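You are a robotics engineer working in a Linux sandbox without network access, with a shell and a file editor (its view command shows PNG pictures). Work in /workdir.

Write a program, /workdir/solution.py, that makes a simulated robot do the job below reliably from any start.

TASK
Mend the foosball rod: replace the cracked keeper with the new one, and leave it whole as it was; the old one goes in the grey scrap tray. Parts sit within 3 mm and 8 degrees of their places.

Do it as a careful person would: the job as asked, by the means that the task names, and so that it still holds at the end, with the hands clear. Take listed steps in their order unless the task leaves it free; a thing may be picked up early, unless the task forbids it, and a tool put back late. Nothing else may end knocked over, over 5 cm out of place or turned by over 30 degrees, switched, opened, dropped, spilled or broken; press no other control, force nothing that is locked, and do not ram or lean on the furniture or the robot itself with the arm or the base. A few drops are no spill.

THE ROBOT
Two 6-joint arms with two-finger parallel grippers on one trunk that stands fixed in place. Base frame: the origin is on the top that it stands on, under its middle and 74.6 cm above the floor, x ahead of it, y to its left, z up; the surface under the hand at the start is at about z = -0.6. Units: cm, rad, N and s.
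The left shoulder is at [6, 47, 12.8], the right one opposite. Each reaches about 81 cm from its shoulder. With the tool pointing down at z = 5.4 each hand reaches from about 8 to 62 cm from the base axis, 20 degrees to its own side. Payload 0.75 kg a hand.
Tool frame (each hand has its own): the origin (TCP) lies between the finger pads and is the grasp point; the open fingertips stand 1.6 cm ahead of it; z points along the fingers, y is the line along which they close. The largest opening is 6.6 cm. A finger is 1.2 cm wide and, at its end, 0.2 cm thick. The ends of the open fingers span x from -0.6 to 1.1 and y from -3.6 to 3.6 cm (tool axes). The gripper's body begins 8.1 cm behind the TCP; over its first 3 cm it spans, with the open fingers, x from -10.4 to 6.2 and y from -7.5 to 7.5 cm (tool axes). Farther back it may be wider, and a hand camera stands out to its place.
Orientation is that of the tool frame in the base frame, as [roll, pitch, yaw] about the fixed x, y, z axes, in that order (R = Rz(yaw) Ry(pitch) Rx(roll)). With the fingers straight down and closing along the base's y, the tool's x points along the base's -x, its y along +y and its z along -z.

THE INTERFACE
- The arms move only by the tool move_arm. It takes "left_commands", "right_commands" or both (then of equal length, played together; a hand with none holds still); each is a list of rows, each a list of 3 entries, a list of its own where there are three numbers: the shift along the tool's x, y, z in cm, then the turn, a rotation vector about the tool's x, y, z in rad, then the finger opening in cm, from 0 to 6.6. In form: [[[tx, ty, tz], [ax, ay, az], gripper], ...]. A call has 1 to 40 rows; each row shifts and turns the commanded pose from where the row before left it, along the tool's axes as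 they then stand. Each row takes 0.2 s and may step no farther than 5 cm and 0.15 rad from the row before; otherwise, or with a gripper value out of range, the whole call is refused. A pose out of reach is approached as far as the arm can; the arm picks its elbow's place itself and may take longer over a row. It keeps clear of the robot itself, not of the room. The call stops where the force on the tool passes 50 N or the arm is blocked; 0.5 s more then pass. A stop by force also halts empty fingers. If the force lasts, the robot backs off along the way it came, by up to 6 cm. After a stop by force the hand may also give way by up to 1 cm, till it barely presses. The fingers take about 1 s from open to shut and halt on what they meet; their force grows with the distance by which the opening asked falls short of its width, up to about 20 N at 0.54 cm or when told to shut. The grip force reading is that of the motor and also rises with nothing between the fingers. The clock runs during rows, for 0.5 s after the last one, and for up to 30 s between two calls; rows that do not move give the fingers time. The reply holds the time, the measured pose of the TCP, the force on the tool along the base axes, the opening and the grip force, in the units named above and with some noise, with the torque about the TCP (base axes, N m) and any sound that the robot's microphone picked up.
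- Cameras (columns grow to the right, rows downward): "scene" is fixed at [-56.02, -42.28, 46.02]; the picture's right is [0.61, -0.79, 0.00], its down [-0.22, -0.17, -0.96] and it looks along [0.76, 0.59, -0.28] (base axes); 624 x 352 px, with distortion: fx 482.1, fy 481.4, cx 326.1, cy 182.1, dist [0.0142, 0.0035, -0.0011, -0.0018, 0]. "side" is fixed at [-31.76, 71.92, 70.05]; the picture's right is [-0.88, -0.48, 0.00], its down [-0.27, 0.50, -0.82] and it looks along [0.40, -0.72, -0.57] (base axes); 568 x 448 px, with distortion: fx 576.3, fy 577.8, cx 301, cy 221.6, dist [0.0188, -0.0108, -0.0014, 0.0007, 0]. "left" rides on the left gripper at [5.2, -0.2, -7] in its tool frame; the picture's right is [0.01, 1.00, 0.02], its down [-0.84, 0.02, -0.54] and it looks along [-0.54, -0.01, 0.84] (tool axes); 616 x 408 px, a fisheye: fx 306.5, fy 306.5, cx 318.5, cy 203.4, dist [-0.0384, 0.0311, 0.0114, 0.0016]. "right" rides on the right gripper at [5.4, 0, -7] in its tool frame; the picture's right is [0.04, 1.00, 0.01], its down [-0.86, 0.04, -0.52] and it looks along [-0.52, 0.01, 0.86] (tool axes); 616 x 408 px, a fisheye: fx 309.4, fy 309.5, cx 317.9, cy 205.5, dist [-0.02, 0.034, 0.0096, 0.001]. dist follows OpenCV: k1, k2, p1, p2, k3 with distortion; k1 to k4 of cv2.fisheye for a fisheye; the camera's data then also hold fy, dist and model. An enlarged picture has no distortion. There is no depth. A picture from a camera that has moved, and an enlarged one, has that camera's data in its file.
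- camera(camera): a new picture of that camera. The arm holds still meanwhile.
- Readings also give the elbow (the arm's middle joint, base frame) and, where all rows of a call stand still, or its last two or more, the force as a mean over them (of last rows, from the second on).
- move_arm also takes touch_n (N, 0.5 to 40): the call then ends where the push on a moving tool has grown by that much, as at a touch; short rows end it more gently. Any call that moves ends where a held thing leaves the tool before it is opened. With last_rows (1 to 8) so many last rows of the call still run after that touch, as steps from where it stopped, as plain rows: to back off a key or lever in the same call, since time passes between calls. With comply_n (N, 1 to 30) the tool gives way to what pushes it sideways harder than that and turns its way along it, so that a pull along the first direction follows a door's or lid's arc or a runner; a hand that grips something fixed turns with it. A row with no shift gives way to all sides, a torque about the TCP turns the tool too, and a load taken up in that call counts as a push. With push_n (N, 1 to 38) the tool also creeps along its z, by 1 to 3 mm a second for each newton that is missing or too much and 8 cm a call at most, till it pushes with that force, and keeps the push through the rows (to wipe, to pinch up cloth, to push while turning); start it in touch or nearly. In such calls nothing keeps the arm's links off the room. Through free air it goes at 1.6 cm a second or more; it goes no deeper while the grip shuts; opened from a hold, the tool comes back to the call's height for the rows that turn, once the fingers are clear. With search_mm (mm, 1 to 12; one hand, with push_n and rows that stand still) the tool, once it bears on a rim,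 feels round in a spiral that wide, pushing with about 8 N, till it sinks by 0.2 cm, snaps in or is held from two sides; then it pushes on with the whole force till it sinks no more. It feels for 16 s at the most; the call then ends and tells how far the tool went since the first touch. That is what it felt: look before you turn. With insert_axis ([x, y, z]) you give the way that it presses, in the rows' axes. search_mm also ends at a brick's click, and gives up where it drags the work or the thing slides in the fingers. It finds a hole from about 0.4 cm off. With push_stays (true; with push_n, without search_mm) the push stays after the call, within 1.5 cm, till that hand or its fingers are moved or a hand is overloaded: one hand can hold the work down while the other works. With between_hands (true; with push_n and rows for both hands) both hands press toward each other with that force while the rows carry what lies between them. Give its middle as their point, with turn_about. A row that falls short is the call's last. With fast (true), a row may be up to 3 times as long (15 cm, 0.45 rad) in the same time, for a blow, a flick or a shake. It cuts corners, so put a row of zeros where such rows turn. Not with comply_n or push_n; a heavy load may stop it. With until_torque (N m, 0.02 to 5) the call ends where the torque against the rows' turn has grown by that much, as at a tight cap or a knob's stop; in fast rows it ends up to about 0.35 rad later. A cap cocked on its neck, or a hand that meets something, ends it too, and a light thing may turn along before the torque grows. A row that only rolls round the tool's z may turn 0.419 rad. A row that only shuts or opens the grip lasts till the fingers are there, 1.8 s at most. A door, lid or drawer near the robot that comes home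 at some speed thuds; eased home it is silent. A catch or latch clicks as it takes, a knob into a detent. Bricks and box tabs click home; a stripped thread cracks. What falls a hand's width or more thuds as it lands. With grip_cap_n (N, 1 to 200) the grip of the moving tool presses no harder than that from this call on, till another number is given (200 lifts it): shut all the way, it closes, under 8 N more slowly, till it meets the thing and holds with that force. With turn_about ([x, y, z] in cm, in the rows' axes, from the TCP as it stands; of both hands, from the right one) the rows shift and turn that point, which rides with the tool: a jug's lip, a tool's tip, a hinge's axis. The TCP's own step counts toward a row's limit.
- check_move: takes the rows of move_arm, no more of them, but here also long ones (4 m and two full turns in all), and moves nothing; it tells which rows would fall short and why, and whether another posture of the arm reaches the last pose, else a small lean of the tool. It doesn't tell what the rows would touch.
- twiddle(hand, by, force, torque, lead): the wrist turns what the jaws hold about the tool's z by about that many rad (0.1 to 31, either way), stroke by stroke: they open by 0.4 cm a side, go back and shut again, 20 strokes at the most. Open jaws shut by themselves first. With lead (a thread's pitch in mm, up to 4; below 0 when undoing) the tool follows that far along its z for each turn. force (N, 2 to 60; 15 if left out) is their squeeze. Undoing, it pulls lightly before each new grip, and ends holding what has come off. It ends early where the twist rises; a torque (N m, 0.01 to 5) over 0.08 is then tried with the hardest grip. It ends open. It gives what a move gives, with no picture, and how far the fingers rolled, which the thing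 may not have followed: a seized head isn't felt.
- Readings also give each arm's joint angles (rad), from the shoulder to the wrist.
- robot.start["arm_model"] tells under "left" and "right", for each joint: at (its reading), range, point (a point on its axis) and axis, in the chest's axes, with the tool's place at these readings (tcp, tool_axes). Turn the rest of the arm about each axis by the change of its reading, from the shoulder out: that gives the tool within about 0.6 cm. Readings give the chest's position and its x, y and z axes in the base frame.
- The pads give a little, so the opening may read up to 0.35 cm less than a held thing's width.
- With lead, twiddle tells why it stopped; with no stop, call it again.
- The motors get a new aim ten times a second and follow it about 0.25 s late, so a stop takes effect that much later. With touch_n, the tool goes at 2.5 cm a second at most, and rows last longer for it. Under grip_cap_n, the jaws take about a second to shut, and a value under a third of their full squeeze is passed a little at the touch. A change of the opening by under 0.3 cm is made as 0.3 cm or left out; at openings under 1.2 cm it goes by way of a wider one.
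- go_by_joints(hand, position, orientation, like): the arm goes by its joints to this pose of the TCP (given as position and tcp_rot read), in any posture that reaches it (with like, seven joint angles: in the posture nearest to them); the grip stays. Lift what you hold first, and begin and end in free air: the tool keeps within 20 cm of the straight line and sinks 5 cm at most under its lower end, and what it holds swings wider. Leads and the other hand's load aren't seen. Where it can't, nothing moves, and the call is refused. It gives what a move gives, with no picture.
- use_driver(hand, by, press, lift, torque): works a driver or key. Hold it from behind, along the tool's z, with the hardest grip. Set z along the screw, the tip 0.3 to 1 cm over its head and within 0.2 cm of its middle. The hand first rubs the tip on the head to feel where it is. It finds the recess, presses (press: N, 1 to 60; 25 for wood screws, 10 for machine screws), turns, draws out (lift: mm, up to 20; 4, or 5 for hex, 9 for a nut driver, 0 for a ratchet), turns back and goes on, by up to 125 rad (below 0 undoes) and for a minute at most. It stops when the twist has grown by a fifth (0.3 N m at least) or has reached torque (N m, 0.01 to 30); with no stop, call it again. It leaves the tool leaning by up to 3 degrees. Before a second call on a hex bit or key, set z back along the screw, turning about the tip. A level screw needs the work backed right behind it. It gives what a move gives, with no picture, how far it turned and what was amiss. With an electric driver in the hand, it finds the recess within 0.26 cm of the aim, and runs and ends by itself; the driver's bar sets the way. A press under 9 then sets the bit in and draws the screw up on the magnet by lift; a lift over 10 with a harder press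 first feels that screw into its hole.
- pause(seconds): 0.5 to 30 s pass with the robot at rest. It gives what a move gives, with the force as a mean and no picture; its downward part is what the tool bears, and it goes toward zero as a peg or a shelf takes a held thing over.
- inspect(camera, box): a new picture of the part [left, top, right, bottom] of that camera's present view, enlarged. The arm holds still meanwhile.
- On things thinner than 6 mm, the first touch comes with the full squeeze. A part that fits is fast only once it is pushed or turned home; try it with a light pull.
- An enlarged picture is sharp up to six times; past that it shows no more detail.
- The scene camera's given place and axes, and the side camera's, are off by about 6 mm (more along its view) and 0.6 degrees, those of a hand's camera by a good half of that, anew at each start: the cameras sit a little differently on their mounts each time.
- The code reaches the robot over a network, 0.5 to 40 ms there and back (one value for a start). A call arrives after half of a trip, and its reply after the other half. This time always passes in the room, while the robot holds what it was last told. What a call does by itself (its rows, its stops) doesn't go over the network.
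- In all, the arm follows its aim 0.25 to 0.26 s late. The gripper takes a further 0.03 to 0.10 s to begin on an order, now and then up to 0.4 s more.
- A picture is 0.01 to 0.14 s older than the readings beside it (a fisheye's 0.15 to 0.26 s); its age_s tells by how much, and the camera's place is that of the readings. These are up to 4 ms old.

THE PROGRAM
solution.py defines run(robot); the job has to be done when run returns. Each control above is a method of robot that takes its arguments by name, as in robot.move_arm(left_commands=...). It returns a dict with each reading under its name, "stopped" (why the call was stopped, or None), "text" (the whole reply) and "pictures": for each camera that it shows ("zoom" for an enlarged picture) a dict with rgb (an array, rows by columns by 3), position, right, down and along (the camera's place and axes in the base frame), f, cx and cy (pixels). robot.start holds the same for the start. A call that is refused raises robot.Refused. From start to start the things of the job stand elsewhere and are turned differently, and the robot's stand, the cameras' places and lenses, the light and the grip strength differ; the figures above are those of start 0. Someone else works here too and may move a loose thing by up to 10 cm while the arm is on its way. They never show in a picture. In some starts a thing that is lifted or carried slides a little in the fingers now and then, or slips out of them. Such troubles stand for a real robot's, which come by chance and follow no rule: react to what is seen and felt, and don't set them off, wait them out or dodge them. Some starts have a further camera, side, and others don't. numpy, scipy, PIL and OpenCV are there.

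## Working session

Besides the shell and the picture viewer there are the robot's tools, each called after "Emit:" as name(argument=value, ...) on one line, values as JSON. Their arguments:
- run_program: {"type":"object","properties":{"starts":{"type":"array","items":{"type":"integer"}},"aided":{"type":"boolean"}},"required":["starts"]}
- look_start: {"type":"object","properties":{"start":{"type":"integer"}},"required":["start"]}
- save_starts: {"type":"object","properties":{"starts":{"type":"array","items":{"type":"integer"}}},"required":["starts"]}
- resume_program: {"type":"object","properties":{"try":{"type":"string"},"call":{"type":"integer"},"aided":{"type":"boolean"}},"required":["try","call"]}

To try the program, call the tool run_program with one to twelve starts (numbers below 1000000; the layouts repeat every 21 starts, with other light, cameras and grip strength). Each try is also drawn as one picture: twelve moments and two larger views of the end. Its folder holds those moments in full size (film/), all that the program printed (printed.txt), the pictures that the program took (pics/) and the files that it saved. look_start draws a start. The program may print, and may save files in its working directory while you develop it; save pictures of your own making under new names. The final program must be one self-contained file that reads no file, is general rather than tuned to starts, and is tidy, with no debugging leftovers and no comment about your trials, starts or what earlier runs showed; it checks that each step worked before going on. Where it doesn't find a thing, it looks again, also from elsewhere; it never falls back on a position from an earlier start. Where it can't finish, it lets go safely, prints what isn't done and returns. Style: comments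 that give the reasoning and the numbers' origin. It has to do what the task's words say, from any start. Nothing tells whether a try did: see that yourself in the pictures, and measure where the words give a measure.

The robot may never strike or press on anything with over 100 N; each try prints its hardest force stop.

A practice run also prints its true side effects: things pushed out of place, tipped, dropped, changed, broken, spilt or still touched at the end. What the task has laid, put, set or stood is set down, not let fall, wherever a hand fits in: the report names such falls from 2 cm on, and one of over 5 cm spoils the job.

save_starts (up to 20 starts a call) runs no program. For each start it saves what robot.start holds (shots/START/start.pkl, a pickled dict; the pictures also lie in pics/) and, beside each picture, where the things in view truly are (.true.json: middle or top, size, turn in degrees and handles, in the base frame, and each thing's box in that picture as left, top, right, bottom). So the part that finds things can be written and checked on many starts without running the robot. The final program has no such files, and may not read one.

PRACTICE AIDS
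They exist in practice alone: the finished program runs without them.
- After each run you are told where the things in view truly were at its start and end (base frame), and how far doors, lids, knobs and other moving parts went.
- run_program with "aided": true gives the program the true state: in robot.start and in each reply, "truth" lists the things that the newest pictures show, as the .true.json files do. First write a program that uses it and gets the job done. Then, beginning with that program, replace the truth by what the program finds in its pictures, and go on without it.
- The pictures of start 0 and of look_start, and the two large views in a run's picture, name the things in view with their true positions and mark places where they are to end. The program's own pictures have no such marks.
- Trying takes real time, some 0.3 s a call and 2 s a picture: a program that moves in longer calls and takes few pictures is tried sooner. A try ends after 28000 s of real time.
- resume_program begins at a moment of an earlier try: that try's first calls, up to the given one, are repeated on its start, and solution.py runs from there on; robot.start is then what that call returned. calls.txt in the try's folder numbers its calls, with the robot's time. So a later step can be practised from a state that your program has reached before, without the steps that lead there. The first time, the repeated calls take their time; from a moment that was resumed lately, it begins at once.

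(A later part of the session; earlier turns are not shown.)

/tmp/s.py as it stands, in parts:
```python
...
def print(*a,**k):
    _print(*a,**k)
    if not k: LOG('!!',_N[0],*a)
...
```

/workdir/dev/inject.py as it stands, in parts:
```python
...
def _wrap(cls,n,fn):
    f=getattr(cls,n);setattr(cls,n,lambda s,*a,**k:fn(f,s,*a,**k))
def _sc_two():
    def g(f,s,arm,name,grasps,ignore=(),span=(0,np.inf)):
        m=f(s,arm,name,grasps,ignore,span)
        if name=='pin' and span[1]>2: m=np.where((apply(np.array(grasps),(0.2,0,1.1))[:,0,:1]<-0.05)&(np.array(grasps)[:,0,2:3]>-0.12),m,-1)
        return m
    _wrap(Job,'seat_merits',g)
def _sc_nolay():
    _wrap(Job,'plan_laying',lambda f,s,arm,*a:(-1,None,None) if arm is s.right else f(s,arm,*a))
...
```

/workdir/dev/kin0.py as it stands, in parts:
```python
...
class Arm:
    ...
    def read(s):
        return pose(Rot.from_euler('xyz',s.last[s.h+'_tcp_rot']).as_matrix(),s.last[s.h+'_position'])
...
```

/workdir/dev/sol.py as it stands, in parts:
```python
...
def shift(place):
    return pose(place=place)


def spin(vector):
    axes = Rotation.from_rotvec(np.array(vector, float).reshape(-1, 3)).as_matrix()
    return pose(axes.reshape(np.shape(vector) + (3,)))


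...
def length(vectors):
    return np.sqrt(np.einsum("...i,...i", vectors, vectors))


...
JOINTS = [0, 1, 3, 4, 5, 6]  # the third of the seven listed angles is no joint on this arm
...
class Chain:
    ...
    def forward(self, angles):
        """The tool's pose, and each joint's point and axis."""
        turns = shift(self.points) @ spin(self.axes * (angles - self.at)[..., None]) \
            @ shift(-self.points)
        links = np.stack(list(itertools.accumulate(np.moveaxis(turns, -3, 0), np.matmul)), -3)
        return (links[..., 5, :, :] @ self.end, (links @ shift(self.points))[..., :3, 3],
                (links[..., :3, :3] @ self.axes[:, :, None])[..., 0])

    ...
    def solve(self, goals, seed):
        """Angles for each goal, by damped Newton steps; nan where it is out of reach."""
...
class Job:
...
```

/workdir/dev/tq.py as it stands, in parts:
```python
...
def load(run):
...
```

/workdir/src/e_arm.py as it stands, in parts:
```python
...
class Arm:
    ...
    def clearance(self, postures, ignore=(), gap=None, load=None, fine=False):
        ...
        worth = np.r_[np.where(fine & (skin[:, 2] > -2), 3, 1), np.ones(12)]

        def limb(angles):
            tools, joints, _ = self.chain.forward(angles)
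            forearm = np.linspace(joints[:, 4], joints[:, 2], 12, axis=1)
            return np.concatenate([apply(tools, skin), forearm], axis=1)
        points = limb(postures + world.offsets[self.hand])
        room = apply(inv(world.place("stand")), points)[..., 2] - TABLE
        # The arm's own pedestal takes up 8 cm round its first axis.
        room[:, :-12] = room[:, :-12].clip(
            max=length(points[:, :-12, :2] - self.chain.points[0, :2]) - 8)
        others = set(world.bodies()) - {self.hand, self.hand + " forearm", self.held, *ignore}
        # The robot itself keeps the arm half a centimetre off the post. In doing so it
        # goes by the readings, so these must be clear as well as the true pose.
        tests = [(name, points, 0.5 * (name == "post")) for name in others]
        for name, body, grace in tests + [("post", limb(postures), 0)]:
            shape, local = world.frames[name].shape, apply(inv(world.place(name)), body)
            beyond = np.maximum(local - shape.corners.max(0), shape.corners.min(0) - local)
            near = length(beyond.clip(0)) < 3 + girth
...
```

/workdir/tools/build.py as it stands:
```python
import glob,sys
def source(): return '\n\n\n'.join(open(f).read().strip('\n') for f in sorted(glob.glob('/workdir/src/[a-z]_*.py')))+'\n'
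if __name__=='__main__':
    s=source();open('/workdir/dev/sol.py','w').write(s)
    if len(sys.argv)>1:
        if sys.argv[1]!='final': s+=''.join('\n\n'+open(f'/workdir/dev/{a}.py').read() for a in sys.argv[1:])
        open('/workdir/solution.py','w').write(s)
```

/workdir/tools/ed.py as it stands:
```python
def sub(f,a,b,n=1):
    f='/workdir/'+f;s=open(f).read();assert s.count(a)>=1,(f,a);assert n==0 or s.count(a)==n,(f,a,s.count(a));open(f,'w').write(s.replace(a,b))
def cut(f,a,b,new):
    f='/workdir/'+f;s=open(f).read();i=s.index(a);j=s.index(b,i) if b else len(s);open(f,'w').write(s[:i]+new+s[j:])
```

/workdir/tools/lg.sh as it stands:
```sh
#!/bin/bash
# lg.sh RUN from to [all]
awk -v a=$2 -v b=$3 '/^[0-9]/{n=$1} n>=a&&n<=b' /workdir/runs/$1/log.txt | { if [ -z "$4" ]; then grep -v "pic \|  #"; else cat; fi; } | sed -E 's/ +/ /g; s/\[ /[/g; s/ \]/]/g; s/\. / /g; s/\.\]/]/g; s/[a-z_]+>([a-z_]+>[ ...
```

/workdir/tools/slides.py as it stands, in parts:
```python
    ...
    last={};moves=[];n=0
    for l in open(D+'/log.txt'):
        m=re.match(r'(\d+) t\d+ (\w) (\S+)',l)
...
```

Emit:
run_program(starts=[200], aided=true)

```text
start 200: the program ran to its end; ended at 21 s after 353 calls; force stops 0; side effects: none; picture: runs/025_start200/film.png
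truly, at the start (base frame, cm): 
truly, at the end (base frame, cm): 
 26   .  .  .  .  .  .  .  .  .  .  .  .  .  .  .  .
 28   .  .  .  .  .  .  .  .  .  .  .  .  .  .  .  .
 30   .  .  .  .  .  .  .  .  .  .  .  .  .  .  .  .
 32   .  . -4 -4 -4 -4 -4  .  .  .  .  .  .  .  .  .
 34  -4 -4 -4 19 27 23 19 -4 -4  .  .  .  .  .  .  .
 36   0 19 55  X  X  X 72 51 39 15  .  .  .  .  .  .
 38  35  X  X  X  X  X  X  X 80 76 23  .  .  .  .  .
 40   X  X  X  X  X  X  X  X 80 80 80 15  .  .  .  .
 42   X  X  X  X  X  X  X  X  X 80 80 43  .  .  .  .
 44   X  X  X  X  X  X  X  X  X 80 80 63  .  .  .  .
 46   ?  ?  X  X  X  X  X  X  X 80 80 63  .  .  .  .
 26   .  .  .  .  .  .  .  .  .  .  .  .  .  .  .  .
 28   .  .  .  .  .  .  .  .  .  .  .  .  .  .  .  .
 30   .  .  .  .  .  .  .  .  .  .  .  .  .  .  .  .
 32   .  . -4 -4 -4 -4 -4  .  .  .  .  .  .  .  .  .
 34  -4 -4 15 27 31 31 23 -4 -4  .  .  .  .  .  .  .
 36   3 27 76  X  X  X  X 59 51 19  .  .  .  .  .  .
 38  43  X  X  X  X  X  X  X 80 80 27  .  .  .  .  .
 40   X  X  X  X  X  X  X  X 80 80 76 19  .  .  .  .
 42   X  X  X  X  X  X  X  X  X 80 80 47  .  .  .  .
 44   X  X  X  X  X  X  X  X  X 80 80 63  .  .  .  .
 46   ?  X  X  X  X  X  X  X  X 80 80 59 -4  .  .  .
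```

```bash
cd /workdir/dev && export OMP_NUM_THREADS=1 && python3 - <<'EOF'
from plan import *
for r,c in (('023_start220',109),('021_start147',421),('021_start147',437),('021_start147',453),('021_start147',469),('022_start202',449)):
    s,R=pickle.load(open(f'/workdir/runs/{r}/replies.pkl','rb'));o=R[c-1][2]
    ch=Job(SimpleNamespace(start=s)).right.chain;q=np.array(o['right_joint angles'])[JOINTS];P=ch.forward(q)[1]
    print(r,c,q,length((P[4]-P[0])[:2]).round(1),P[4,2].round(1))
print(ch.low,ch.high)
seed=ch.at*(1,0,0,0,0,0)+(0,0,1.5,0,1.4,0)
for x,y,z in ((2,34,1.9),(4,34,2.7),(8,36,7.2),(12,36,3.9),(14,36,1.5),(16,38,2.3),(18,42,4.3),(18,46,6.3),(12,34,-.4),(4,32,-.4)):
    h=np.arctan2(47-y,x-6);q=ch.solve(shift((x,-y,z+1.6))@spin((h+np.pi)*Z)@spin(np.pi*X),seed);P=ch.forward(q)[1];print(q,length((P[4]-P[0])[:2]).round(1),P[4,2].round(1))
EOF
```

```text
023_start220 109 [ 1.78 -0.53  2.78  0.05  0.71  0.08] 13.3 22.8
021_start147 421 [ 0.91 -0.34  2.61  0.04  1.05  0.57] 18.6 23.9
021_start147 437 [ 0.82 -0.18  2.56  0.12  1.12 -2.72] 21.3 21.7
021_start147 453 [ 0.9  -0.37  2.6   0.05  1.08  0.55] 18.4 24.5
021_start147 469 [ 0.81 -0.19  2.56  0.13  1.12 -2.73] 21.1 21.9
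022_start202 449 [ 1.21 -0.33  2.72 -0.08  0.83 -0.09] 16.5 21.3
[-3.05 -1.82  0.03 -3.05 -1.83 -3.05] [3.05 1.22 3.11 3.05 2.2  3.05]
[ 1.87 -0.54  2.76  0.    0.92  0.  ] 13.6 23.5
[ 1.72 -0.59  2.75  0.    0.98  0.  ] 13.2 24.3
[ 1.39 -0.8   2.68  0.    1.26  0.  ] 11.2 28.8
[ 1.07 -0.66  2.74  0.    1.06  0.  ] 12.5 25.5
[ 0.94 -0.52  2.77  0.    0.9   0.  ] 13.6 23.1
[ 0.73 -0.56  2.75  0.    0.95  0.  ] 13.5 23.9
[ 0.4  -0.64  2.72  0.    1.07  0.  ] 13.0 25.9
[ 0.08 -0.74  2.69  0.    1.19  0.  ] 12.0 27.9
[ 1.14 -0.41  2.78  0.    0.77  0.  ] 14.3 21.2
[ 1.7  -0.38  2.76  0.    0.76  0.  ] 15.2 21.2
```

```bash
cd /workdir && cat > /tmp/e7.py <<'EOF'
import sys; sys.path.insert(0,'/workdir/tools')
from ed import *
f='src/e_arm.py'
sub(f,"# The arm's own pedestal takes up 8 cm round its first axis.","# By check_move, the arm's own pedestal takes up 10.5 cm round its first axis.")
sub(f,"self.chain.points[0, :2]) - 8)","self.chain.points[0, :2]) - 10.5)")
EOF
python3 /tmp/e7.py; cat tools/scen.py; ls shots | tr '\n' ' '
```

```text
# scen.py "{start:[(scenario,args...)]}"
import sys,pickle,glob
S={}
for n,v in eval(sys.argv[1]).items():
    s=pickle.load(open(f'/workdir/shots/{n%21}/start.pkl','rb'));S[tuple(s['left_position'])+tuple(s['right_position'])]=v
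pickle.dump(S,open('/workdir/dev/scen.pkl','wb'))
0 1 10 11 12 13 14 15 16 17 18 19 2 21 22 23 24 25 26 27 28 29 3 30 31 32 33 4 42 46 5 51 52 54 6 63 67 7 8 9 
```

```bash
cd /workdir && sed -i 's/{n%21}/{n}/' tools/scen.py && python3 - <<'EOF'
s=open('/workdir/dev/inject.py').read()
i=s.index('def _sc_two');j=s.index('def _sc_nolay')
s=s[:i]+'''def _sc_noside():
    def g(f,s,start): f(s,start);s.fixed=['scene']
    _wrap(World,'__init__',g)
def _sc_move(name,dx,dy):
    """the belief is shifted, as if the thing had been moved the other way"""
    c=[0]
    def once(s):
        if not c[0]: c[0]=1;fr=s.world.frames[name];fr.local=shift((dx,dy,0))@fr.local@spin(0.3*Z);print('MOVED',name)
    def g(f,s,arm,n,*a):
        if n==name: once(s)
        return f(s,arm,n,*a)
    def h(f,s,arm,*a):
        if name=='tray' and arm.held: once(s)
        return f(s,arm,*a)
    _wrap(Job,'take',g);_wrap(Job,'plan_laying',h)
'''+s[j:]
open('/workdir/dev/inject.py','w').write(s)
EOF
python3 tools/scen.py "{21:[('drop','pin',1,0.05)],23:[('drop','pin',1,0.6)],24:[('drop','pin',2,0.8)],25:[('drop','bumper',1,0.3)],26:[('drop','bumper',2,0.2)],27:[('drop','bumper',2,0.8)],28:[('drop','new',1,0.1)],29:[('drop','new',1,0.6)],30:[('drop','old',1,0.5)],31:[('noside',)],33:[('move','tray',-4,1),('move','new',3,-5)],42:[('noside',),('move','new',6,0)]}"; python3 tools/build.py hook inject; grep -L '"side"\|side' runs/02[23]*/log.txt; grep -c "pic side" runs/02[23]*/log.txt | tr '\n' ' ' | sed 's/runs\/02._start//g; s/\/log.txt//g'
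```

```text
134:46 162:49 200:42 201:46 202:51 203:40 204:39 205:40 206:42 207:53 208:41 209:40 210:40 211:41 212:42 213:45 214:44 215:42 216:43 217:44 218:42 219:40 220:47 222:42 
```

Emit:
run_program(starts=[21,23,24,25,26,27,28,29,30,31,33,42], aided=true)

```text
start 21: the program ran to its end; ended at 485 s after 393 calls; force stops 0; side effects: none; picture: runs/026_start21/film.png
truly, at the start (base frame, cm): new keeper middle [22.3, -9.3, 6.0], turned -18.0 degrees; yellow lock pin middle [13.7, -2.6, 9.4], turned -103.0 degrees; black end bumper middle [11.8, -15.0, 9.4], turned 77.0 degrees; cracked keeper middle [14.6, -2.8, 7.3], turned -103.0 degrees; grey scrap tray top [3.7, 17.8, -0.2], turned -105.0 degrees; leaflet middle [44.0, -6.5, 12.7], turned -98.0 degrees; grey scrap tray middle [3.7, 17.8, 1.1], turned -105.0 degrees; figure holder middle [-0.2, -15.1, 1.1], turned -61.0 degrees
truly, at the end (base frame, cm): new keeper middle [14.6, -2.7, 7.3], turned 77.0 degrees; yellow lock pin middle [3.4, -13.3, 0.3], turned -148.0 degrees; black end bumper middle [19.1, -29.3, 1.0], turned -13.0 degrees; cracked keeper middle [4.6, 16.4, 1.6], turned -98.0 degrees; grey scrap tray top [3.8, 17.7, -0.2], turned -105.0 degrees; figure holder middle [-0.9, -15.4, 1.1], turned -59.0 degrees; grey scrap tray middle [3.8, 17.7, 1.1], turned -105.0 degrees; leaflet middle [44.0, -6.5, 12.7], turned -98.0 degrees
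SCENARIO [('drop', 'pin', 1, 0.05)]
DROPPED pin [ 0. -6.  4.]
Setback: the lock pin slipped out of the fingers.
Setback: the hand met something.
Setback: the hand met something.
Setback: the hand met something.
Setback: the hand met something.
Setback: the lock pin can't be taken where it lies.
Setback: the lock pin can't be taken where it lies.
Not done: the lock pin isn't home on the rod; the bumper isn't home on the rod.

start 23: the program ran to its end; ended at 432 s after 388 calls; force stops 0; side effects: none; picture: runs/026_start23/film.png
truly, at the start (base frame, cm): new keeper middle [13.2, -19.6, 5.8], turned 48.0 degrees; yellow lock pin middle [18.5, 0.1, 9.3], turned -92.0 degrees; black end bumper middle [19.0, -12.5, 9.3], turned 88.0 degrees; cracked keeper middle [19.4, 0.1, 7.2], turned -92.0 degrees; grey scrap tray top [5.2, 18.3, -0.3], turned -89.0 degrees; leaflet middle [40.5, 7.0, 12.6], turned -111.0 degrees; figure holder middle [7.4, -11.6, 1.0], turned -96.0 degrees; grey scrap tray middle [5.2, 18.3, 0.9], turned -89.0 degrees
truly, at the end (base frame, cm): new keeper middle [19.4, 0.1, 7.2], turned 88.0 degrees; yellow lock pin middle [30.5, 31.9, 0.2], turned 159.0 degrees; black end bumper middle [6.5, -26.1, 0.9], turned -2.0 degrees; cracked keeper middle [5.3, 17.4, 1.5], turned -90.0 degrees; grey scrap tray top [5.2, 18.8, -0.3], turned -89.0 degrees; figure holder middle [7.4, -11.6, 1.0], turned -96.0 degrees; grey scrap tray middle [5.2, 18.8, 0.9], turned -89.0 degrees; leaflet middle [40.5, 7.0, 12.6], turned -111.0 degrees
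SCENARIO [('drop', 'pin', 1, 0.6)]
DROPPED pin [-21.   4.  11.]
Setback: the lock pin slipped out of the fingers.
Setback: the lock pin can't be taken where it lies.
Setback: the lock pin can't be taken where it lies.
Setback: the lock pin can't be taken where it lies.
Setback: the lock pin can't be taken where it lies.
Setback: the lock pin can't be taken where it lies.
Setback: the lock pin had to be moved first.
Not done: the lock pin isn't home on the rod; the bumper isn't home on the rod.

start 24: the program ran to its end; ended at 962 s after 981 calls; force stops 0; side effects: fb pin is still touched; picture: runs/026_start24/film.png
truly, at the start (base frame, cm): new keeper middle [17.3, -14.1, 6.5], turned 101.0 degrees; yellow lock pin middle [13.6, 0.1, 9.9], turned -100.0 degrees; black end bumper middle [12.4, -12.4, 9.9], turned 80.0 degrees; cracked keeper middle [14.6, 0.0, 7.8], turned -100.0 degrees; grey scrap tray top [0.8, 19.6, 0.4], turned -96.0 degrees; leaflet middle [37.3, -10.0, 13.2], turned -93.0 degrees; figure holder middle [-1.7, -10.6, 1.6], turned -108.0 degrees; grey scrap tray middle [0.8, 19.6, 1.8], turned -96.0 degrees
truly, at the end (base frame, cm): new keeper middle [14.6, 0.0, 7.8], turned 80.0 degrees; yellow lock pin middle [3.2, -2.4, 5.5], turned 120.0 degrees; black end bumper middle [6.1, -22.2, 1.5], turned 150.0 degrees; cracked keeper middle [0.6, 18.2, 2.2], turned -91.0 degrees; grey scrap tray top [0.8, 19.6, 0.4], turned -96.0 degrees; leaflet middle [37.3, -10.0, 13.2], turned -93.0 degrees; figure holder middle [-1.7, -10.6, 1.6], turned -108.0 degrees; grey scrap tray middle [0.8, 19.6, 1.8], turned -96.0 degrees
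SCENARIO [('drop', 'pin', 2, 0.8)]
DROPPED pin [-2. -7.  5.]
Setback: the lock pin slipped out of the fingers.
Setback: the lock pin is not to be seen.
Setback: the lock pin is not to be seen.
Setback: the lock pin is not to be seen.
Setback: the lock pin is not to be seen.
Setback: the lock pin is not to be seen.
Setback: the lock pin is not to be seen.
Not done: the lock pin isn't home on the rod; the bumper isn't home on the rod.

start 25: the program ran to its end; ended at 236 s after 196 calls; force stops 0; side effects: none; picture: runs/026_start25/film.png
truly, at the start (base frame, cm): new keeper middle [23.7, -7.5, 5.9], turned -54.0 degrees; yellow lock pin middle [19.6, -1.0, 9.4], turned -94.0 degrees; black end bumper middle [19.7, -13.6, 9.4], turned 86.0 degrees; cracked keeper middle [20.6, -1.1, 7.3], turned -94.0 degrees; grey scrap tray top [9.0, 17.2, -0.2], turned -95.0 degrees; leaflet middle [41.2, 8.8, 12.6], turned -95.0 degrees; figure holder middle [13.2, -11.0, 1.1], turned -53.0 degrees; grey scrap tray middle [9.0, 17.2, 1.2], turned -95.0 degrees
truly, at the end (base frame, cm): new keeper middle [23.7, -7.5, 5.9], turned -54.0 degrees; yellow lock pin middle [11.6, 31.5, 0.3], turned -4.0 degrees; black end bumper middle [19.9, -5.3, 1.0], turned -9.0 degrees; cracked keeper middle [20.6, -1.1, 7.3], turned -94.0 degrees; grey scrap tray top [9.0, 17.2, -0.2], turned -95.0 degrees; figure holder middle [13.2, -11.0, 1.1], turned -53.0 degrees; grey scrap tray middle [9.0, 17.2, 1.2], turned -95.0 degrees; leaflet middle [41.2, 8.8, 12.6], turned -95.0 degrees
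SCENARIO [('drop', 'bumper', 1, 0.3)]
DROPPED bumper [17. -0.  3.]
Setback: the bumper slipped out of the fingers.
Setback: the cracked keeper can't be taken where it is.
Setback: the cracked keeper can't be taken where it is.
Setback: the cracked keeper can't be taken where it is.
Setback: the cracked keeper can't be taken where it is.
Setback: the cracked keeper can't be taken where it is.
Setback: the cracked keeper can't be taken where it is.
Setback: the cracked keeper can't be taken where it is.
Not done: the cracked keeper isn't in the scrap tray; the new keeper isn't home on the rod; the lock pin isn't home on the rod; the bumper isn't home on the rod.

start 26: the program ran to its end; ended at 540 s after 460 calls; force stops 0; side effects: none; picture: runs/026_start26/film.png
truly, at the start (base frame, cm): new keeper middle [19.1, -16.0, 6.3], turned 85.0 degrees; yellow lock pin middle [11.1, -1.9, 9.8], turned -102.0 degrees; black end bumper middle [9.4, -14.4, 9.8], turned 78.0 degrees; cracked keeper middle [12.0, -2.1, 7.6], turned -102.0 degrees; grey scrap tray top [1.9, 18.6, 0.1], turned -121.0 degrees; leaflet middle [39.4, -4.8, 13.0], turned -115.0 degrees; grey scrap tray middle [1.9, 18.6, 1.5], turned -121.0 degrees
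truly, at the end (base frame, cm): 
SCENARIO [('drop', 'bumper', 2, 0.2)]
DROPPED bumper [23. -6. -4.]
Setback: the bumper slipped out of the fingers.
The rod is mended.

start 27: the program ran to its end; ended at 1236 s after 1042 calls; force stops 0; side effects: none; picture: runs/026_start27/film.png
truly, at the start (base frame, cm): new keeper middle [26.3, -10.4, 6.3], turned -112.0 degrees; yellow lock pin middle [17.0, -1.4, 9.8], turned -92.0 degrees; black end bumper middle [17.5, -14.0, 9.8], turned 88.0 degrees; cracked keeper middle [18.0, -1.4, 7.7], turned -92.0 degrees; grey scrap tray top [2.9, 17.1, 0.1], turned -103.0 degrees; leaflet middle [45.3, 5.5, 13.0], turned -88.0 degrees; grey scrap tray middle [2.9, 17.1, 1.4], turned -103.0 degrees; figure holder middle [1.8, -15.4, 1.5], turned -148.0 degrees
truly, at the end (base frame, cm): new keeper middle [17.9, -1.4, 7.7], turned -92.0 degrees; yellow lock pin middle [17.0, -1.4, 9.8], turned -92.0 degrees; black end bumper middle [24.3, -28.0, 1.4], turned 176.0 degrees; cracked keeper middle [2.7, 16.3, 1.9], turned 80.0 degrees; grey scrap tray top [2.9, 17.1, 0.1], turned -103.0 degrees; figure holder middle [1.8, -15.4, 1.5], turned -148.0 degrees; grey scrap tray middle [2.9, 17.1, 1.4], turned -103.0 degrees; leaflet middle [45.3, 5.5, 13.0], turned -88.0 degrees
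SCENARIO [('drop', 'bumper', 2, 0.8)]
DROPPED bumper [17.  0.  4.]
Setback: the bumper slipped out of the fingers.
Setback: the bumper doesn't go in.
Setback: the bumper doesn't go in.
Setback: the bumper doesn't go in.
Setback: the bumper doesn't go in.
Setback: the bumper doesn't go in.
Setback: the bumper doesn't go in.
Not done: the bumper isn't home on the rod.

start 28: the program ran to its end; ended at 540 s after 420 calls; force stops 0; side effects: none; picture: runs/026_start28/film.png
truly, at the start (base frame, cm): new keeper middle [5.3, -19.8, 5.7], turned -25.0 degrees; yellow lock pin middle [14.8, 0.3, 9.1], turned -94.0 degrees; black end bumper middle [14.9, -12.3, 9.1], turned 86.0 degrees; cracked keeper middle [15.8, 0.2, 7.0], turned -94.0 degrees; grey scrap tray top [2.0, 19.5, -0.5], turned -90.0 degrees; leaflet middle [39.7, -2.9, 12.4], turned -82.0 degrees; grey scrap tray middle [2.0, 19.5, 0.8], turned -90.0 degrees; figure holder middle [2.0, -9.8, 0.8], turned -94.0 degrees
truly, at the end (base frame, cm): new keeper middle [15.8, 0.2, 7.0], turned -94.0 degrees; yellow lock pin middle [14.8, 0.3, 9.1], turned -94.0 degrees; black end bumper middle [14.9, -12.3, 9.1], turned -4.0 degrees; cracked keeper middle [1.9, 18.5, 1.3], turned 92.0 degrees; grey scrap tray top [2.0, 19.5, -0.5], turned -90.0 degrees; figure holder middle [2.0, -9.8, 0.8], turned -94.0 degrees; grey scrap tray middle [2.0, 19.5, 0.8], turned -90.0 degrees; leaflet middle [39.7, -2.9, 12.4], turned -82.0 degrees
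SCENARIO [('drop', 'new', 1, 0.1)]
DROPPED new [21. -9.  2.]
Setback: the new keeper isn't home.
The rod is mended.

start 29: the program ran to its end; ended at 360 s after 342 calls; force stops 0; side effects: none; picture: runs/026_start29/film.png
truly, at the start (base frame, cm): new keeper middle [-0.3, -19.8, 6.2], turned 76.0 degrees; yellow lock pin middle [10.0, -0.9, 9.6], turned -104.0 degrees; black end bumper middle [7.8, -13.3, 9.6], turned 76.0 degrees; cracked keeper middle [10.9, -1.1, 7.5], turned -104.0 degrees; grey scrap tray top [-0.4, 20.3, 0.0], turned -94.0 degrees; leaflet middle [32.0, -9.1, 12.9], turned -88.0 degrees; grey scrap tray middle [-0.4, 20.3, 1.5], turned -94.0 degrees
truly, at the end (base frame, cm): new keeper middle [-6.7, -29.8, 1.4], turned 153.0 degrees; yellow lock pin middle [32.4, 36.7, 0.5], turned -53.0 degrees; black end bumper middle [8.3, -27.9, 1.2], turned 162.0 degrees; cracked keeper middle [-0.3, 19.7, 1.8], turned 110.0 degrees; grey scrap tray top [-0.4, 20.3, 0.0], turned -94.0 degrees; leaflet middle [32.0, -9.1, 12.9], turned -88.0 degrees; grey scrap tray middle [-0.4, 20.3, 1.5], turned -94.0 degrees; figure holder middle [-8.8, -12.0, 1.3], turned -126.0 degrees
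SCENARIO [('drop', 'new', 1, 0.6)]
DROPPED new [18. -1.  5.]
Setback: the new keeper slipped out of the fingers.
Setback: the new keeper can't be taken where it lies.
Setback: the new keeper can't be taken where it lies.
Setback: the new keeper can't be taken where it lies.
Setback: the new keeper can't be taken where it lies.
Setback: the new keeper can't be taken where it lies.
Setback: the new keeper can't be taken where it lies.
Setback: there is no place to put the lock pin down.
Setback: there is no place to put the lock pin down.
Not done: the new keeper isn't home on the rod; the lock pin isn't home on the rod; the bumper isn't home on the rod.

start 30: the program ran to its end; ended at 529 s after 633 calls; force stops 0; side effects: fb keeper old was dropped, not set down; picture: runs/026_start30/film.png
truly, at the start (base frame, cm): new keeper middle [9.5, -0.4, 5.6], turned -7.0 degrees; yellow lock pin middle [17.5, -1.9, 9.1], turned -98.0 degrees; black end bumper middle [16.7, -14.4, 9.1], turned 82.0 degrees; cracked keeper middle [18.4, -2.0, 6.9], turned -98.0 degrees; grey scrap tray top [3.4, 17.1, -0.5], turned -99.0 degrees; leaflet middle [41.7, -9.2, 12.3], turned -80.0 degrees; figure holder middle [5.8, -14.4, 0.8], turned -70.0 degrees; grey scrap tray middle [3.4, 17.1, 0.9], turned -99.0 degrees
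truly, at the end (base frame, cm): new keeper middle [18.4, -1.9, 6.9], turned 82.0 degrees; yellow lock pin middle [17.5, -1.9, 9.1], turned -98.0 degrees; black end bumper middle [16.7, -14.4, 9.1], turned 172.0 degrees; cracked keeper middle [14.1, 17.7, 0.8], turned -28.0 degrees; grey scrap tray top [2.8, 17.3, -0.5], turned -98.0 degrees; figure holder middle [5.8, -14.4, 0.8], turned -70.0 degrees; leaflet middle [41.7, -9.2, 12.3], turned -80.0 degrees; grey scrap tray middle [2.8, 17.3, 0.9], turned -98.0 degrees
SCENARIO [('drop', 'old', 1, 0.5)]
DROPPED old [-2. -2. 17.]
Setback: the cracked keeper slipped out of the fingers.
Setback: the cracked keeper can't be taken where it lies.
Setback: the cracked keeper can't be taken where it lies.
Setback: the cracked keeper can't be taken where it lies.
Setback: the cracked keeper can't be taken where it lies.
Setback: the cracked keeper can't be taken where it lies.
Setback: the cracked keeper can't be taken where it lies.
Setback: the cracked keeper can't be taken where it lies.
Setback: the cracked keeper can't be taken where it lies.
Setback: the cracked keeper can't be taken where it lies.
Setback: the cracked keeper can't be taken where it lies.
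Setback: the cracked keeper can't be taken where it lies.
Setback: the cracked keeper can't be taken where it lies.
Setback: the cracked keeper can't be taken where it lies.
Setback: the cracked keeper can't be taken where it lies.
Setback: the cracked keeper can't be taken where it lies.
Setback: the cracked keeper can't be taken where it lies.
Setback: the cracked keeper can't be taken where it lies.
Setback: the cracked keeper can't be taken where it lies.
Setback: the cracked keeper can't be taken where it lies.
Setback: the cracked keeper can't be taken where it lies.
Not done: the cracked keeper isn't in the scrap tray.

start 31: the program ran to its end; ended at 621 s after 485 calls; force stops 0; side effects: none; picture: runs/026_start31/film.png
truly, at the start (base frame, cm): new keeper middle [11.7, -24.4, 5.6], turned -17.0 degrees; yellow lock pin middle [12.0, -5.3, 9.1], turned -97.0 degrees; black end bumper middle [11.3, -17.9, 9.1], turned 83.0 degrees; cracked keeper middle [12.9, -5.5, 7.0], turned -97.0 degrees; grey scrap tray top [2.0, 14.8, -0.5], turned -101.0 degrees
truly, at the end (base frame, cm): new keeper middle [12.9, -5.4, 7.0], turned -97.0 degrees; yellow lock pin middle [12.0, -5.3, 9.1], turned -97.0 degrees; black end bumper middle [11.3, -17.9, 9.1], turned -7.0 degrees; cracked keeper middle [2.0, 15.1, 1.3], turned 80.0 degrees; grey scrap tray top [2.0, 14.8, -0.5], turned -101.0 degrees; leaflet middle [30.9, -2.9, 12.3], turned -104.0 degrees; figure holder middle [-6.5, -14.6, 0.8], turned -50.0 degrees; grey scrap tray middle [2.0, 14.8, 0.8], turned -101.0 degrees
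SCENARIO [('noside',)]
Setback: there is no place to put the bumper down.
Setback: the cracked keeper can't be taken where it lies.
Setback: the cracked keeper can't be taken where it lies.
Setback: the cracked keeper can't be taken where it lies.
Setback: the cracked keeper can't be taken where it lies.
Setback: the cracked keeper can't be taken where it lies.
Setback: the cracked keeper can't be taken where it lies.
Setback: row 1 steps farther than a row can; nothing moved.
The rod is mended.

start 33: the program ran to its end; ended at 556 s after 450 calls; force stops 0; side effects: none; picture: runs/026_start33/film.png
truly, at the start (base frame, cm): new keeper middle [11.9, -20.7, 5.7], turned -77.0 degrees; yellow lock pin middle [8.4, -2.2, 9.2], turned -104.0 degrees; black end bumper middle [6.2, -14.6, 9.2], turned 76.0 degrees; cracked keeper middle [9.4, -2.4, 7.1], turned -104.0 degrees; grey scrap tray top [0.2, 17.8, -0.4], turned -97.0 degrees; leaflet middle [36.4, -11.6, 12.5], turned -111.0 degrees; figure holder middle [-0.3, -12.1, 0.9], turned 64.0 degrees; grey scrap tray middle [0.2, 17.8, 1.1], turned -97.0 degrees
truly, at the end (base frame, cm): new keeper middle [9.4, -2.4, 7.1], turned -104.0 degrees; yellow lock pin middle [8.4, -2.2, 9.2], turned -104.0 degrees; black end bumper middle [6.2, -14.6, 9.2], turned 166.0 degrees; cracked keeper middle [0.2, 18.4, 1.4], turned 84.0 degrees; grey scrap tray top [0.2, 17.8, -0.4], turned -97.0 degrees; leaflet middle [36.4, -11.6, 12.5], turned -111.0 degrees; figure holder middle [-0.3, -12.1, 0.9], turned 64.0 degrees; grey scrap tray middle [0.2, 17.8, 1.1], turned -97.0 degrees
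SCENARIO [('move', 'tray', -4, 1), ('move', 'new', 3, -5)]
MOVED tray
Setback: the cracked keeper needs a better grip.
MOVED new
Setback: the new keeper doesn't show where it was.
The rod is mended.

start 42: the program ran to its end; ended at 461 s after 341 calls; force stops 0; side effects: none; picture: runs/026_start42/film.png
truly, at the start (base frame, cm): new keeper middle [22.3, -9.3, 6.0], turned -18.0 degrees; yellow lock pin middle [13.7, -2.6, 9.4], turned -103.0 degrees; black end bumper middle [11.8, -15.0, 9.4], turned 77.0 degrees; cracked keeper middle [14.6, -2.8, 7.3], turned -103.0 degrees; grey scrap tray top [3.7, 17.8, -0.2], turned -105.0 degrees; leaflet middle [44.0, -6.5, 12.7], turned -98.0 degrees; grey scrap tray middle [3.7, 17.8, 1.1], turned -105.0 degrees; figure holder middle [-0.2, -15.1, 1.1], turned -61.0 degrees
truly, at the end (base frame, cm): new keeper middle [14.6, -2.7, 7.3], turned 77.0 degrees; yellow lock pin middle [13.7, -2.6, 9.5], turned -103.0 degrees; black end bumper middle [11.8, -15.0, 9.4], turned 167.0 degrees; cracked keeper middle [4.0, 16.4, 1.6], turned -104.0 degrees; grey scrap tray top [3.7, 17.5, -0.2], turned -105.0 degrees; figure holder middle [-0.2, -15.1, 1.1], turned -61.0 degrees; grey scrap tray middle [3.7, 17.5, 1.1], turned -105.0 degrees; leaflet middle [44.0, -6.5, 12.7], turned -98.0 degrees
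SCENARIO [('noside',), ('move', 'new', 6, 0)]
MOVED new
Setback: the new keeper doesn't show where it was.
The rod is mended.
```

```bash
cd /workdir && grep -n '!!' runs/026_start31/log.txt | cut -c1-80;  grep "=> .* tray\|=> .* old" runs/026_start31/log.txt | sed -E 's/ +/ /g' | cut -c1-80 | uniq | head -24; for r in $(ls -d runs/0{0,1}*_start*); do [ -f $r/pics/000_scene.png ] && [ ! -f $r/pics/000_side.png ] && echo noside $r; done; for r in shots/*; do ls $r/pics | grep -q side || echo noside $r; done
```

```text
1:!! 0 SCENARIO [('noside',)]
242:!! 89 Setback: there is no place to put the bumper down.
472:!! 204 Setback: the cracked keeper can't be taken where it lies.
503:!! 215 Setback: the cracked keeper can't be taken where it lies.
534:!! 226 Setback: the cracked keeper can't be taken where it lies.
565:!! 237 Setback: the cracked keeper can't be taken where it lies.
596:!! 248 Setback: the cracked keeper can't be taken where it lies.
627:!! 259 Setback: the cracked keeper can't be taken where it lies.
822:!! 365 Setback: row 1 steps farther than a row can; nothing moved.
1096:!! 485 The rod is mended.
 => find tray [-19.02 -13.11 -9.72 -1.63 1.14 177.19]
 => check_hold old [ 0.04 0.02 0.02 0.02 -0.13 0.89] hand [ 0.24 -0. 0.64] x [ 0
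 => check_hold old [15.2 0.13 0.11 -0.17 1.43 0.9 ] hand [ 0.24 -0. 0.64] x [ 0.
 => stayed tray [-18.93 -13.08 -9.69 -1.82 1.04 177.09]
 => check_hold old [15.39 0.14 3.16 -0.09 2.39 0.82] hand [ 0.24 -0.01 0.64] x [
 => check_hold old [-19.42 -9.84 2.9 -11.84 33.61 -31.32] hand [0.23 0. 0.65] x 
 => stayed tray [-18.71 -13.31 -9.75 -1.76 1.55 178.29]
 => let_go old [-15. -14.72 -7.8 15.64 88.81 -15.53]
 => stayed tray [-18.74 -13.2 -9.75 -1.71 1.6 177.59]
 => stayed old [-15.06 -14.72 -7.82 15.75 88.74 -15.7 ]
 => stayed tray [-18.74 -13.17 -9.75 -1.69 1.54 177.36]
 => stayed old [-15.08 -14.7 -7.82 15.68 88.73 -15.67]
 => stayed tray [-18.75 -13.16 -9.75 -1.66 1.5 177.25]
 => stayed old [-15.08 -14.7 -7.82 15.69 88.71 -15.65]
 => stayed tray [-18.75 -13.16 -9.75 -1.63 1.46 177.26]
 => stayed old [-15.08 -14.71 -7.82 15.71 88.72 -15.66]
 => stayed tray [-18.75 -13.16 -9.75 -1.6 1.44 177.22]
 => stayed old [-15.08 -14.71 -7.82 15.73 88.71 -15.65]
 => stayed tray [-18.75 -13.15 -9.75 -1.57 1.4 177.19]
 => stayed old [-15.08 -14.71 -7.82 15.75 88.71 -15.61]
 => stayed old [-15.09 -14.7 -7.82 15.76 88.71 -15.61]
 => stayed old [-15.08 -14.71 -7.82 15.73 88.75 -15.63]
 => stayed tray [-19.31 -12.73 -9.74 -1.55 1.16 177.54]
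 => stayed old [-15.2 -14.66 -7.85 15.72 88.67 -15.56]
```

```bash
cd /workdir && W=220 tools/lg.sh 026_start31 357 370; W=140 tools/lg.sh 026_start31 84 100
```

```text
357 t432 l press>slide 9 p [-0.42 -2.17 0.85] F [-6 -18 -5] g 1.65 32.0
358 t434 l press>slide 5 p [-0.42 -2.16 0.86] F [-7 -20 -3] g 1.65 32.0
359 t436 l press>slide 9 p [-0.41 -2.16 0.85] F [-0 -22 -1] g 1.65 31.6
360 t438 l press>slide 9 p [-0.41 -2.16 0.85] F [-6 -28 -4] g 1.65 32.0
361 t440 l press>slide 9 p [-0.4 -2.16 0.85] F [-2 -29 -2] g 1.65 32.6
362 t443 l press>slide 9 p [-0.39 -2.16 0.84] F [-3 -31 -3] g 1.65 33.0
363 t444 l press>slide 9 p [-0.43 -2.16 0.87] F [1 1 -1] g 1.65 32.1 stopped in row 4 (left hand): the arm was blocked (hand on something outside); the commanded pose is now the measured one
364 t445 l press>slide 9 p [-0.43 -2.17 0.87] F [-0 1 -0] g 1.65 32.3 stopped in row 5 (left hand): the arm was blocked (hand on something outside); the commanded pose is now the measured one
!! 365 Setback: row 1 steps farther than a row can; nothing moved.
366 t447 l recover>relax 7 p [-0.43 -2.17 0.87] F [0 -1 -1] g 1.65 32.6
367 t449 l let_go>grip 5 p [-0.36 -2.27 0.87] F [-1 -2 0] g 3.54 0.0
368 t452 l recover>let_go 14 p [-3.2 -2.73 6.55] F [0 1 -5] g 3.54 0.0
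 => let_go pin [0.15 0 0.04 0.43 -0.54 -0.41]
84 t100 r take_off>slide 5 p [14.8 0.04 -0.52] F [-8 0 -0] g 2.86 32.5
85 t102 r take_off>slide 5 p [15.11 0.04 -0.68] F [-8 0 0] g 2.86 31.5
86 t103 r take_off>slide>relax 7 p [15.06 0.05 -0.72] F [-6 0 1] g 2.86 32.1
 => check_hold bumper [2.54 0.01 -0.74 0.96 7.58 -0.37] hand [0.04 -0.01 0.02] x [1 -0 -0.04]
89 t106 r take_off>lift 9 p [15.2 0.03 2.02] F [-1 0 -6] g 2.86 32.0
!! 89 Setback: there is no place to put the bumper down.
90 t108 r recover>relax 7 p [15.19 0.03 2.02] F [-3 -0 -2] g 2.86 31.5
 => check_hold bumper [2.64 0.01 2.03 1.12 7.69 -0.57] hand [0.05 -0.01 -0.01] x [1 -0 -0.03]
94 t113 r park>carry>travel 15 p [21.66 1.43 -5.21] F [-0 -1 4] g 2.86 32.3
 => check_hold bumper [9.19 1.39 -5.21 0.03 0.82 -0.32] hand [0.05 -0.01 0] x [1 0 -0.03]
97 t115 r park>settle 8 p [21.95 1.58 -8.08] F [-0 -0 5] g 2.86 32.0
98 t117 r park>set_down>slide 5 p [22.02 1.61 -8.33] F [0 -0 6] g 2.86 31.9
99 t118 r park>set_down>slide 5 p [22 1.61 -8.35] F [4 -2 32] g 2.86 32.0
100 t120 r park>set_down>slide>relax 7 p [22 1.6 -8.34] F [4 -1 11] g 2.86 32.2
```

```bash
cd /workdir && W=140 tools/lg.sh 026_start31 338 357; W=140 tools/lg.sh 026_start31 68 84
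```

```text
 => check_hold pin [2.83 0.07 -0.06 -0.21 -0.28 -0.12] hand [-0.11 0.01 0.62] x [0.99 -0.01 -0.12]
340 t406 l put_on>thread 6 p [-0.34 -5.08 0.29] F [11 1 -0] g 1.65 32.5
 => check_hold pin [2.6 -0.09 -0.28 0.01 0.05 0.02] hand [-0.11 0.01 0.63] x [0.99 -0.01 -0.11]
342 t407 l put_on>thread 6 p [-0.36 -4.88 0.63] F [-2 -1 -5] g 1.65 32.0
 => check_hold pin [2.37 -0.1 0.04 -0.37 0.22 -0.01] hand [-0.12 0.01 0.63] x [0.99 -0.01 -0.11]
344 t409 l thread>press>slide 5 p [-0.36 -4.6 0.63] F [-8 -2 -1] g 1.65 31.7
345 t411 l thread>press>slide 5 p [-0.4 -4.27 0.67] F [-9 -2 -1] g 1.65 32.2
346 t412 l thread>press>slide 5 p [-0.38 -4.22 0.72] F [-8 -3 -2] g 1.65 31.4
347 t414 l thread>press>slide 9 p [-0.42 -3.76 0.73] F [-7 -5 -2] g 1.65 32.6
348 t416 l thread>press>slide 5 p [-0.44 -3.48 0.8] F [-8 -6 -3] g 1.65 32.2
349 t418 l thread>press>slide 5 p [-0.41 -3.18 0.82] F [-9 -6 -3] g 1.65 31.6
350 t420 l thread>press>slide>relax 7 p [-0.41 -3.17 0.83] F [-3 -1 -1] g 1.65 32.0
 => check_hold pin [0.68 -0.13 0.21 0.07 -3.56 -1.48] hand [-0.1 0.01 0.66] x [0.98 -0 -0.18]
352 t421 l press>slide 5 p [-0.4 -3.18 0.83] F [-9 -3 -2] g 1.65 31.9
353 t424 l press>slide 9 p [-0.36 -3.13 0.84] F [-5 -8 -1] g 1.65 31.9
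354 t426 l press>slide 9 p [-0.34 -3.02 0.84] F [-3 -11 1] g 1.65 31.6
355 t428 l press>slide 9 p [-0.35 -2.89 0.81] F [-4 -16 -1] g 1.65 32.3
356 t430 l press>slide 5 p [-0.36 -2.85 0.81] F [-6 -17 -3] g 1.65 32.0
357 t432 l press>slide 9 p [-0.42 -2.17 0.85] F [-6 -18 -5] g 1.65 32.0
 => stayed new [21.63 -9.13 -1.36 -0.2 -0.07 89.77]
72 t83 r take_off>take_mounted>take>settle 9 p [13.05 0.04 3.99] F [-0 0 4] g 4.75 0.1
74 t86 r take_off>take_mounted>take>settle 9 p [12.45 0.04 0.53] F [-0 0 4] g 4.75 0.1
76 t88 r take_off>take_mounted>take>grip 5 p [12.47 0.02 0.46] F [-0 1 6] g 3.02 32.4
 => check_hold bumper [0.03 0 0.03 0.77 -0.53 -0.04] hand [0.24 -0.01 0.41] x [0.98 -0 -0.18]
78 t89 r take_off>slide 5 p [12.47 0.01 0.43] F [-13 -1 1] g 3.02 31.7
79 t92 r take_off>slide 9 p [12.49 0.01 0.42] F [-17 -0 -0] g 3.02 32.1
80 t94 r take_off>slide 9 p [13.23 0.03 0.14] F [-11 0 2] g 2.97 31.6 heard: pop
81 t95 r take_off>slide 5 p [13.73 0.03 0.04] F [-8 -1 3] g 2.94 31.7
82 t97 r take_off>slide 5 p [14.06 0.01 -0.06] F [-8 -0 2] g 2.94 32.2
83 t98 r take_off>slide 5 p [14.45 0.03 -0.32] F [-8 -0 -0] g 2.86 31.5
84 t100 r take_off>slide 5 p [14.8 0.04 -0.52] F [-8 0 -0] g 2.86 32.5
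```

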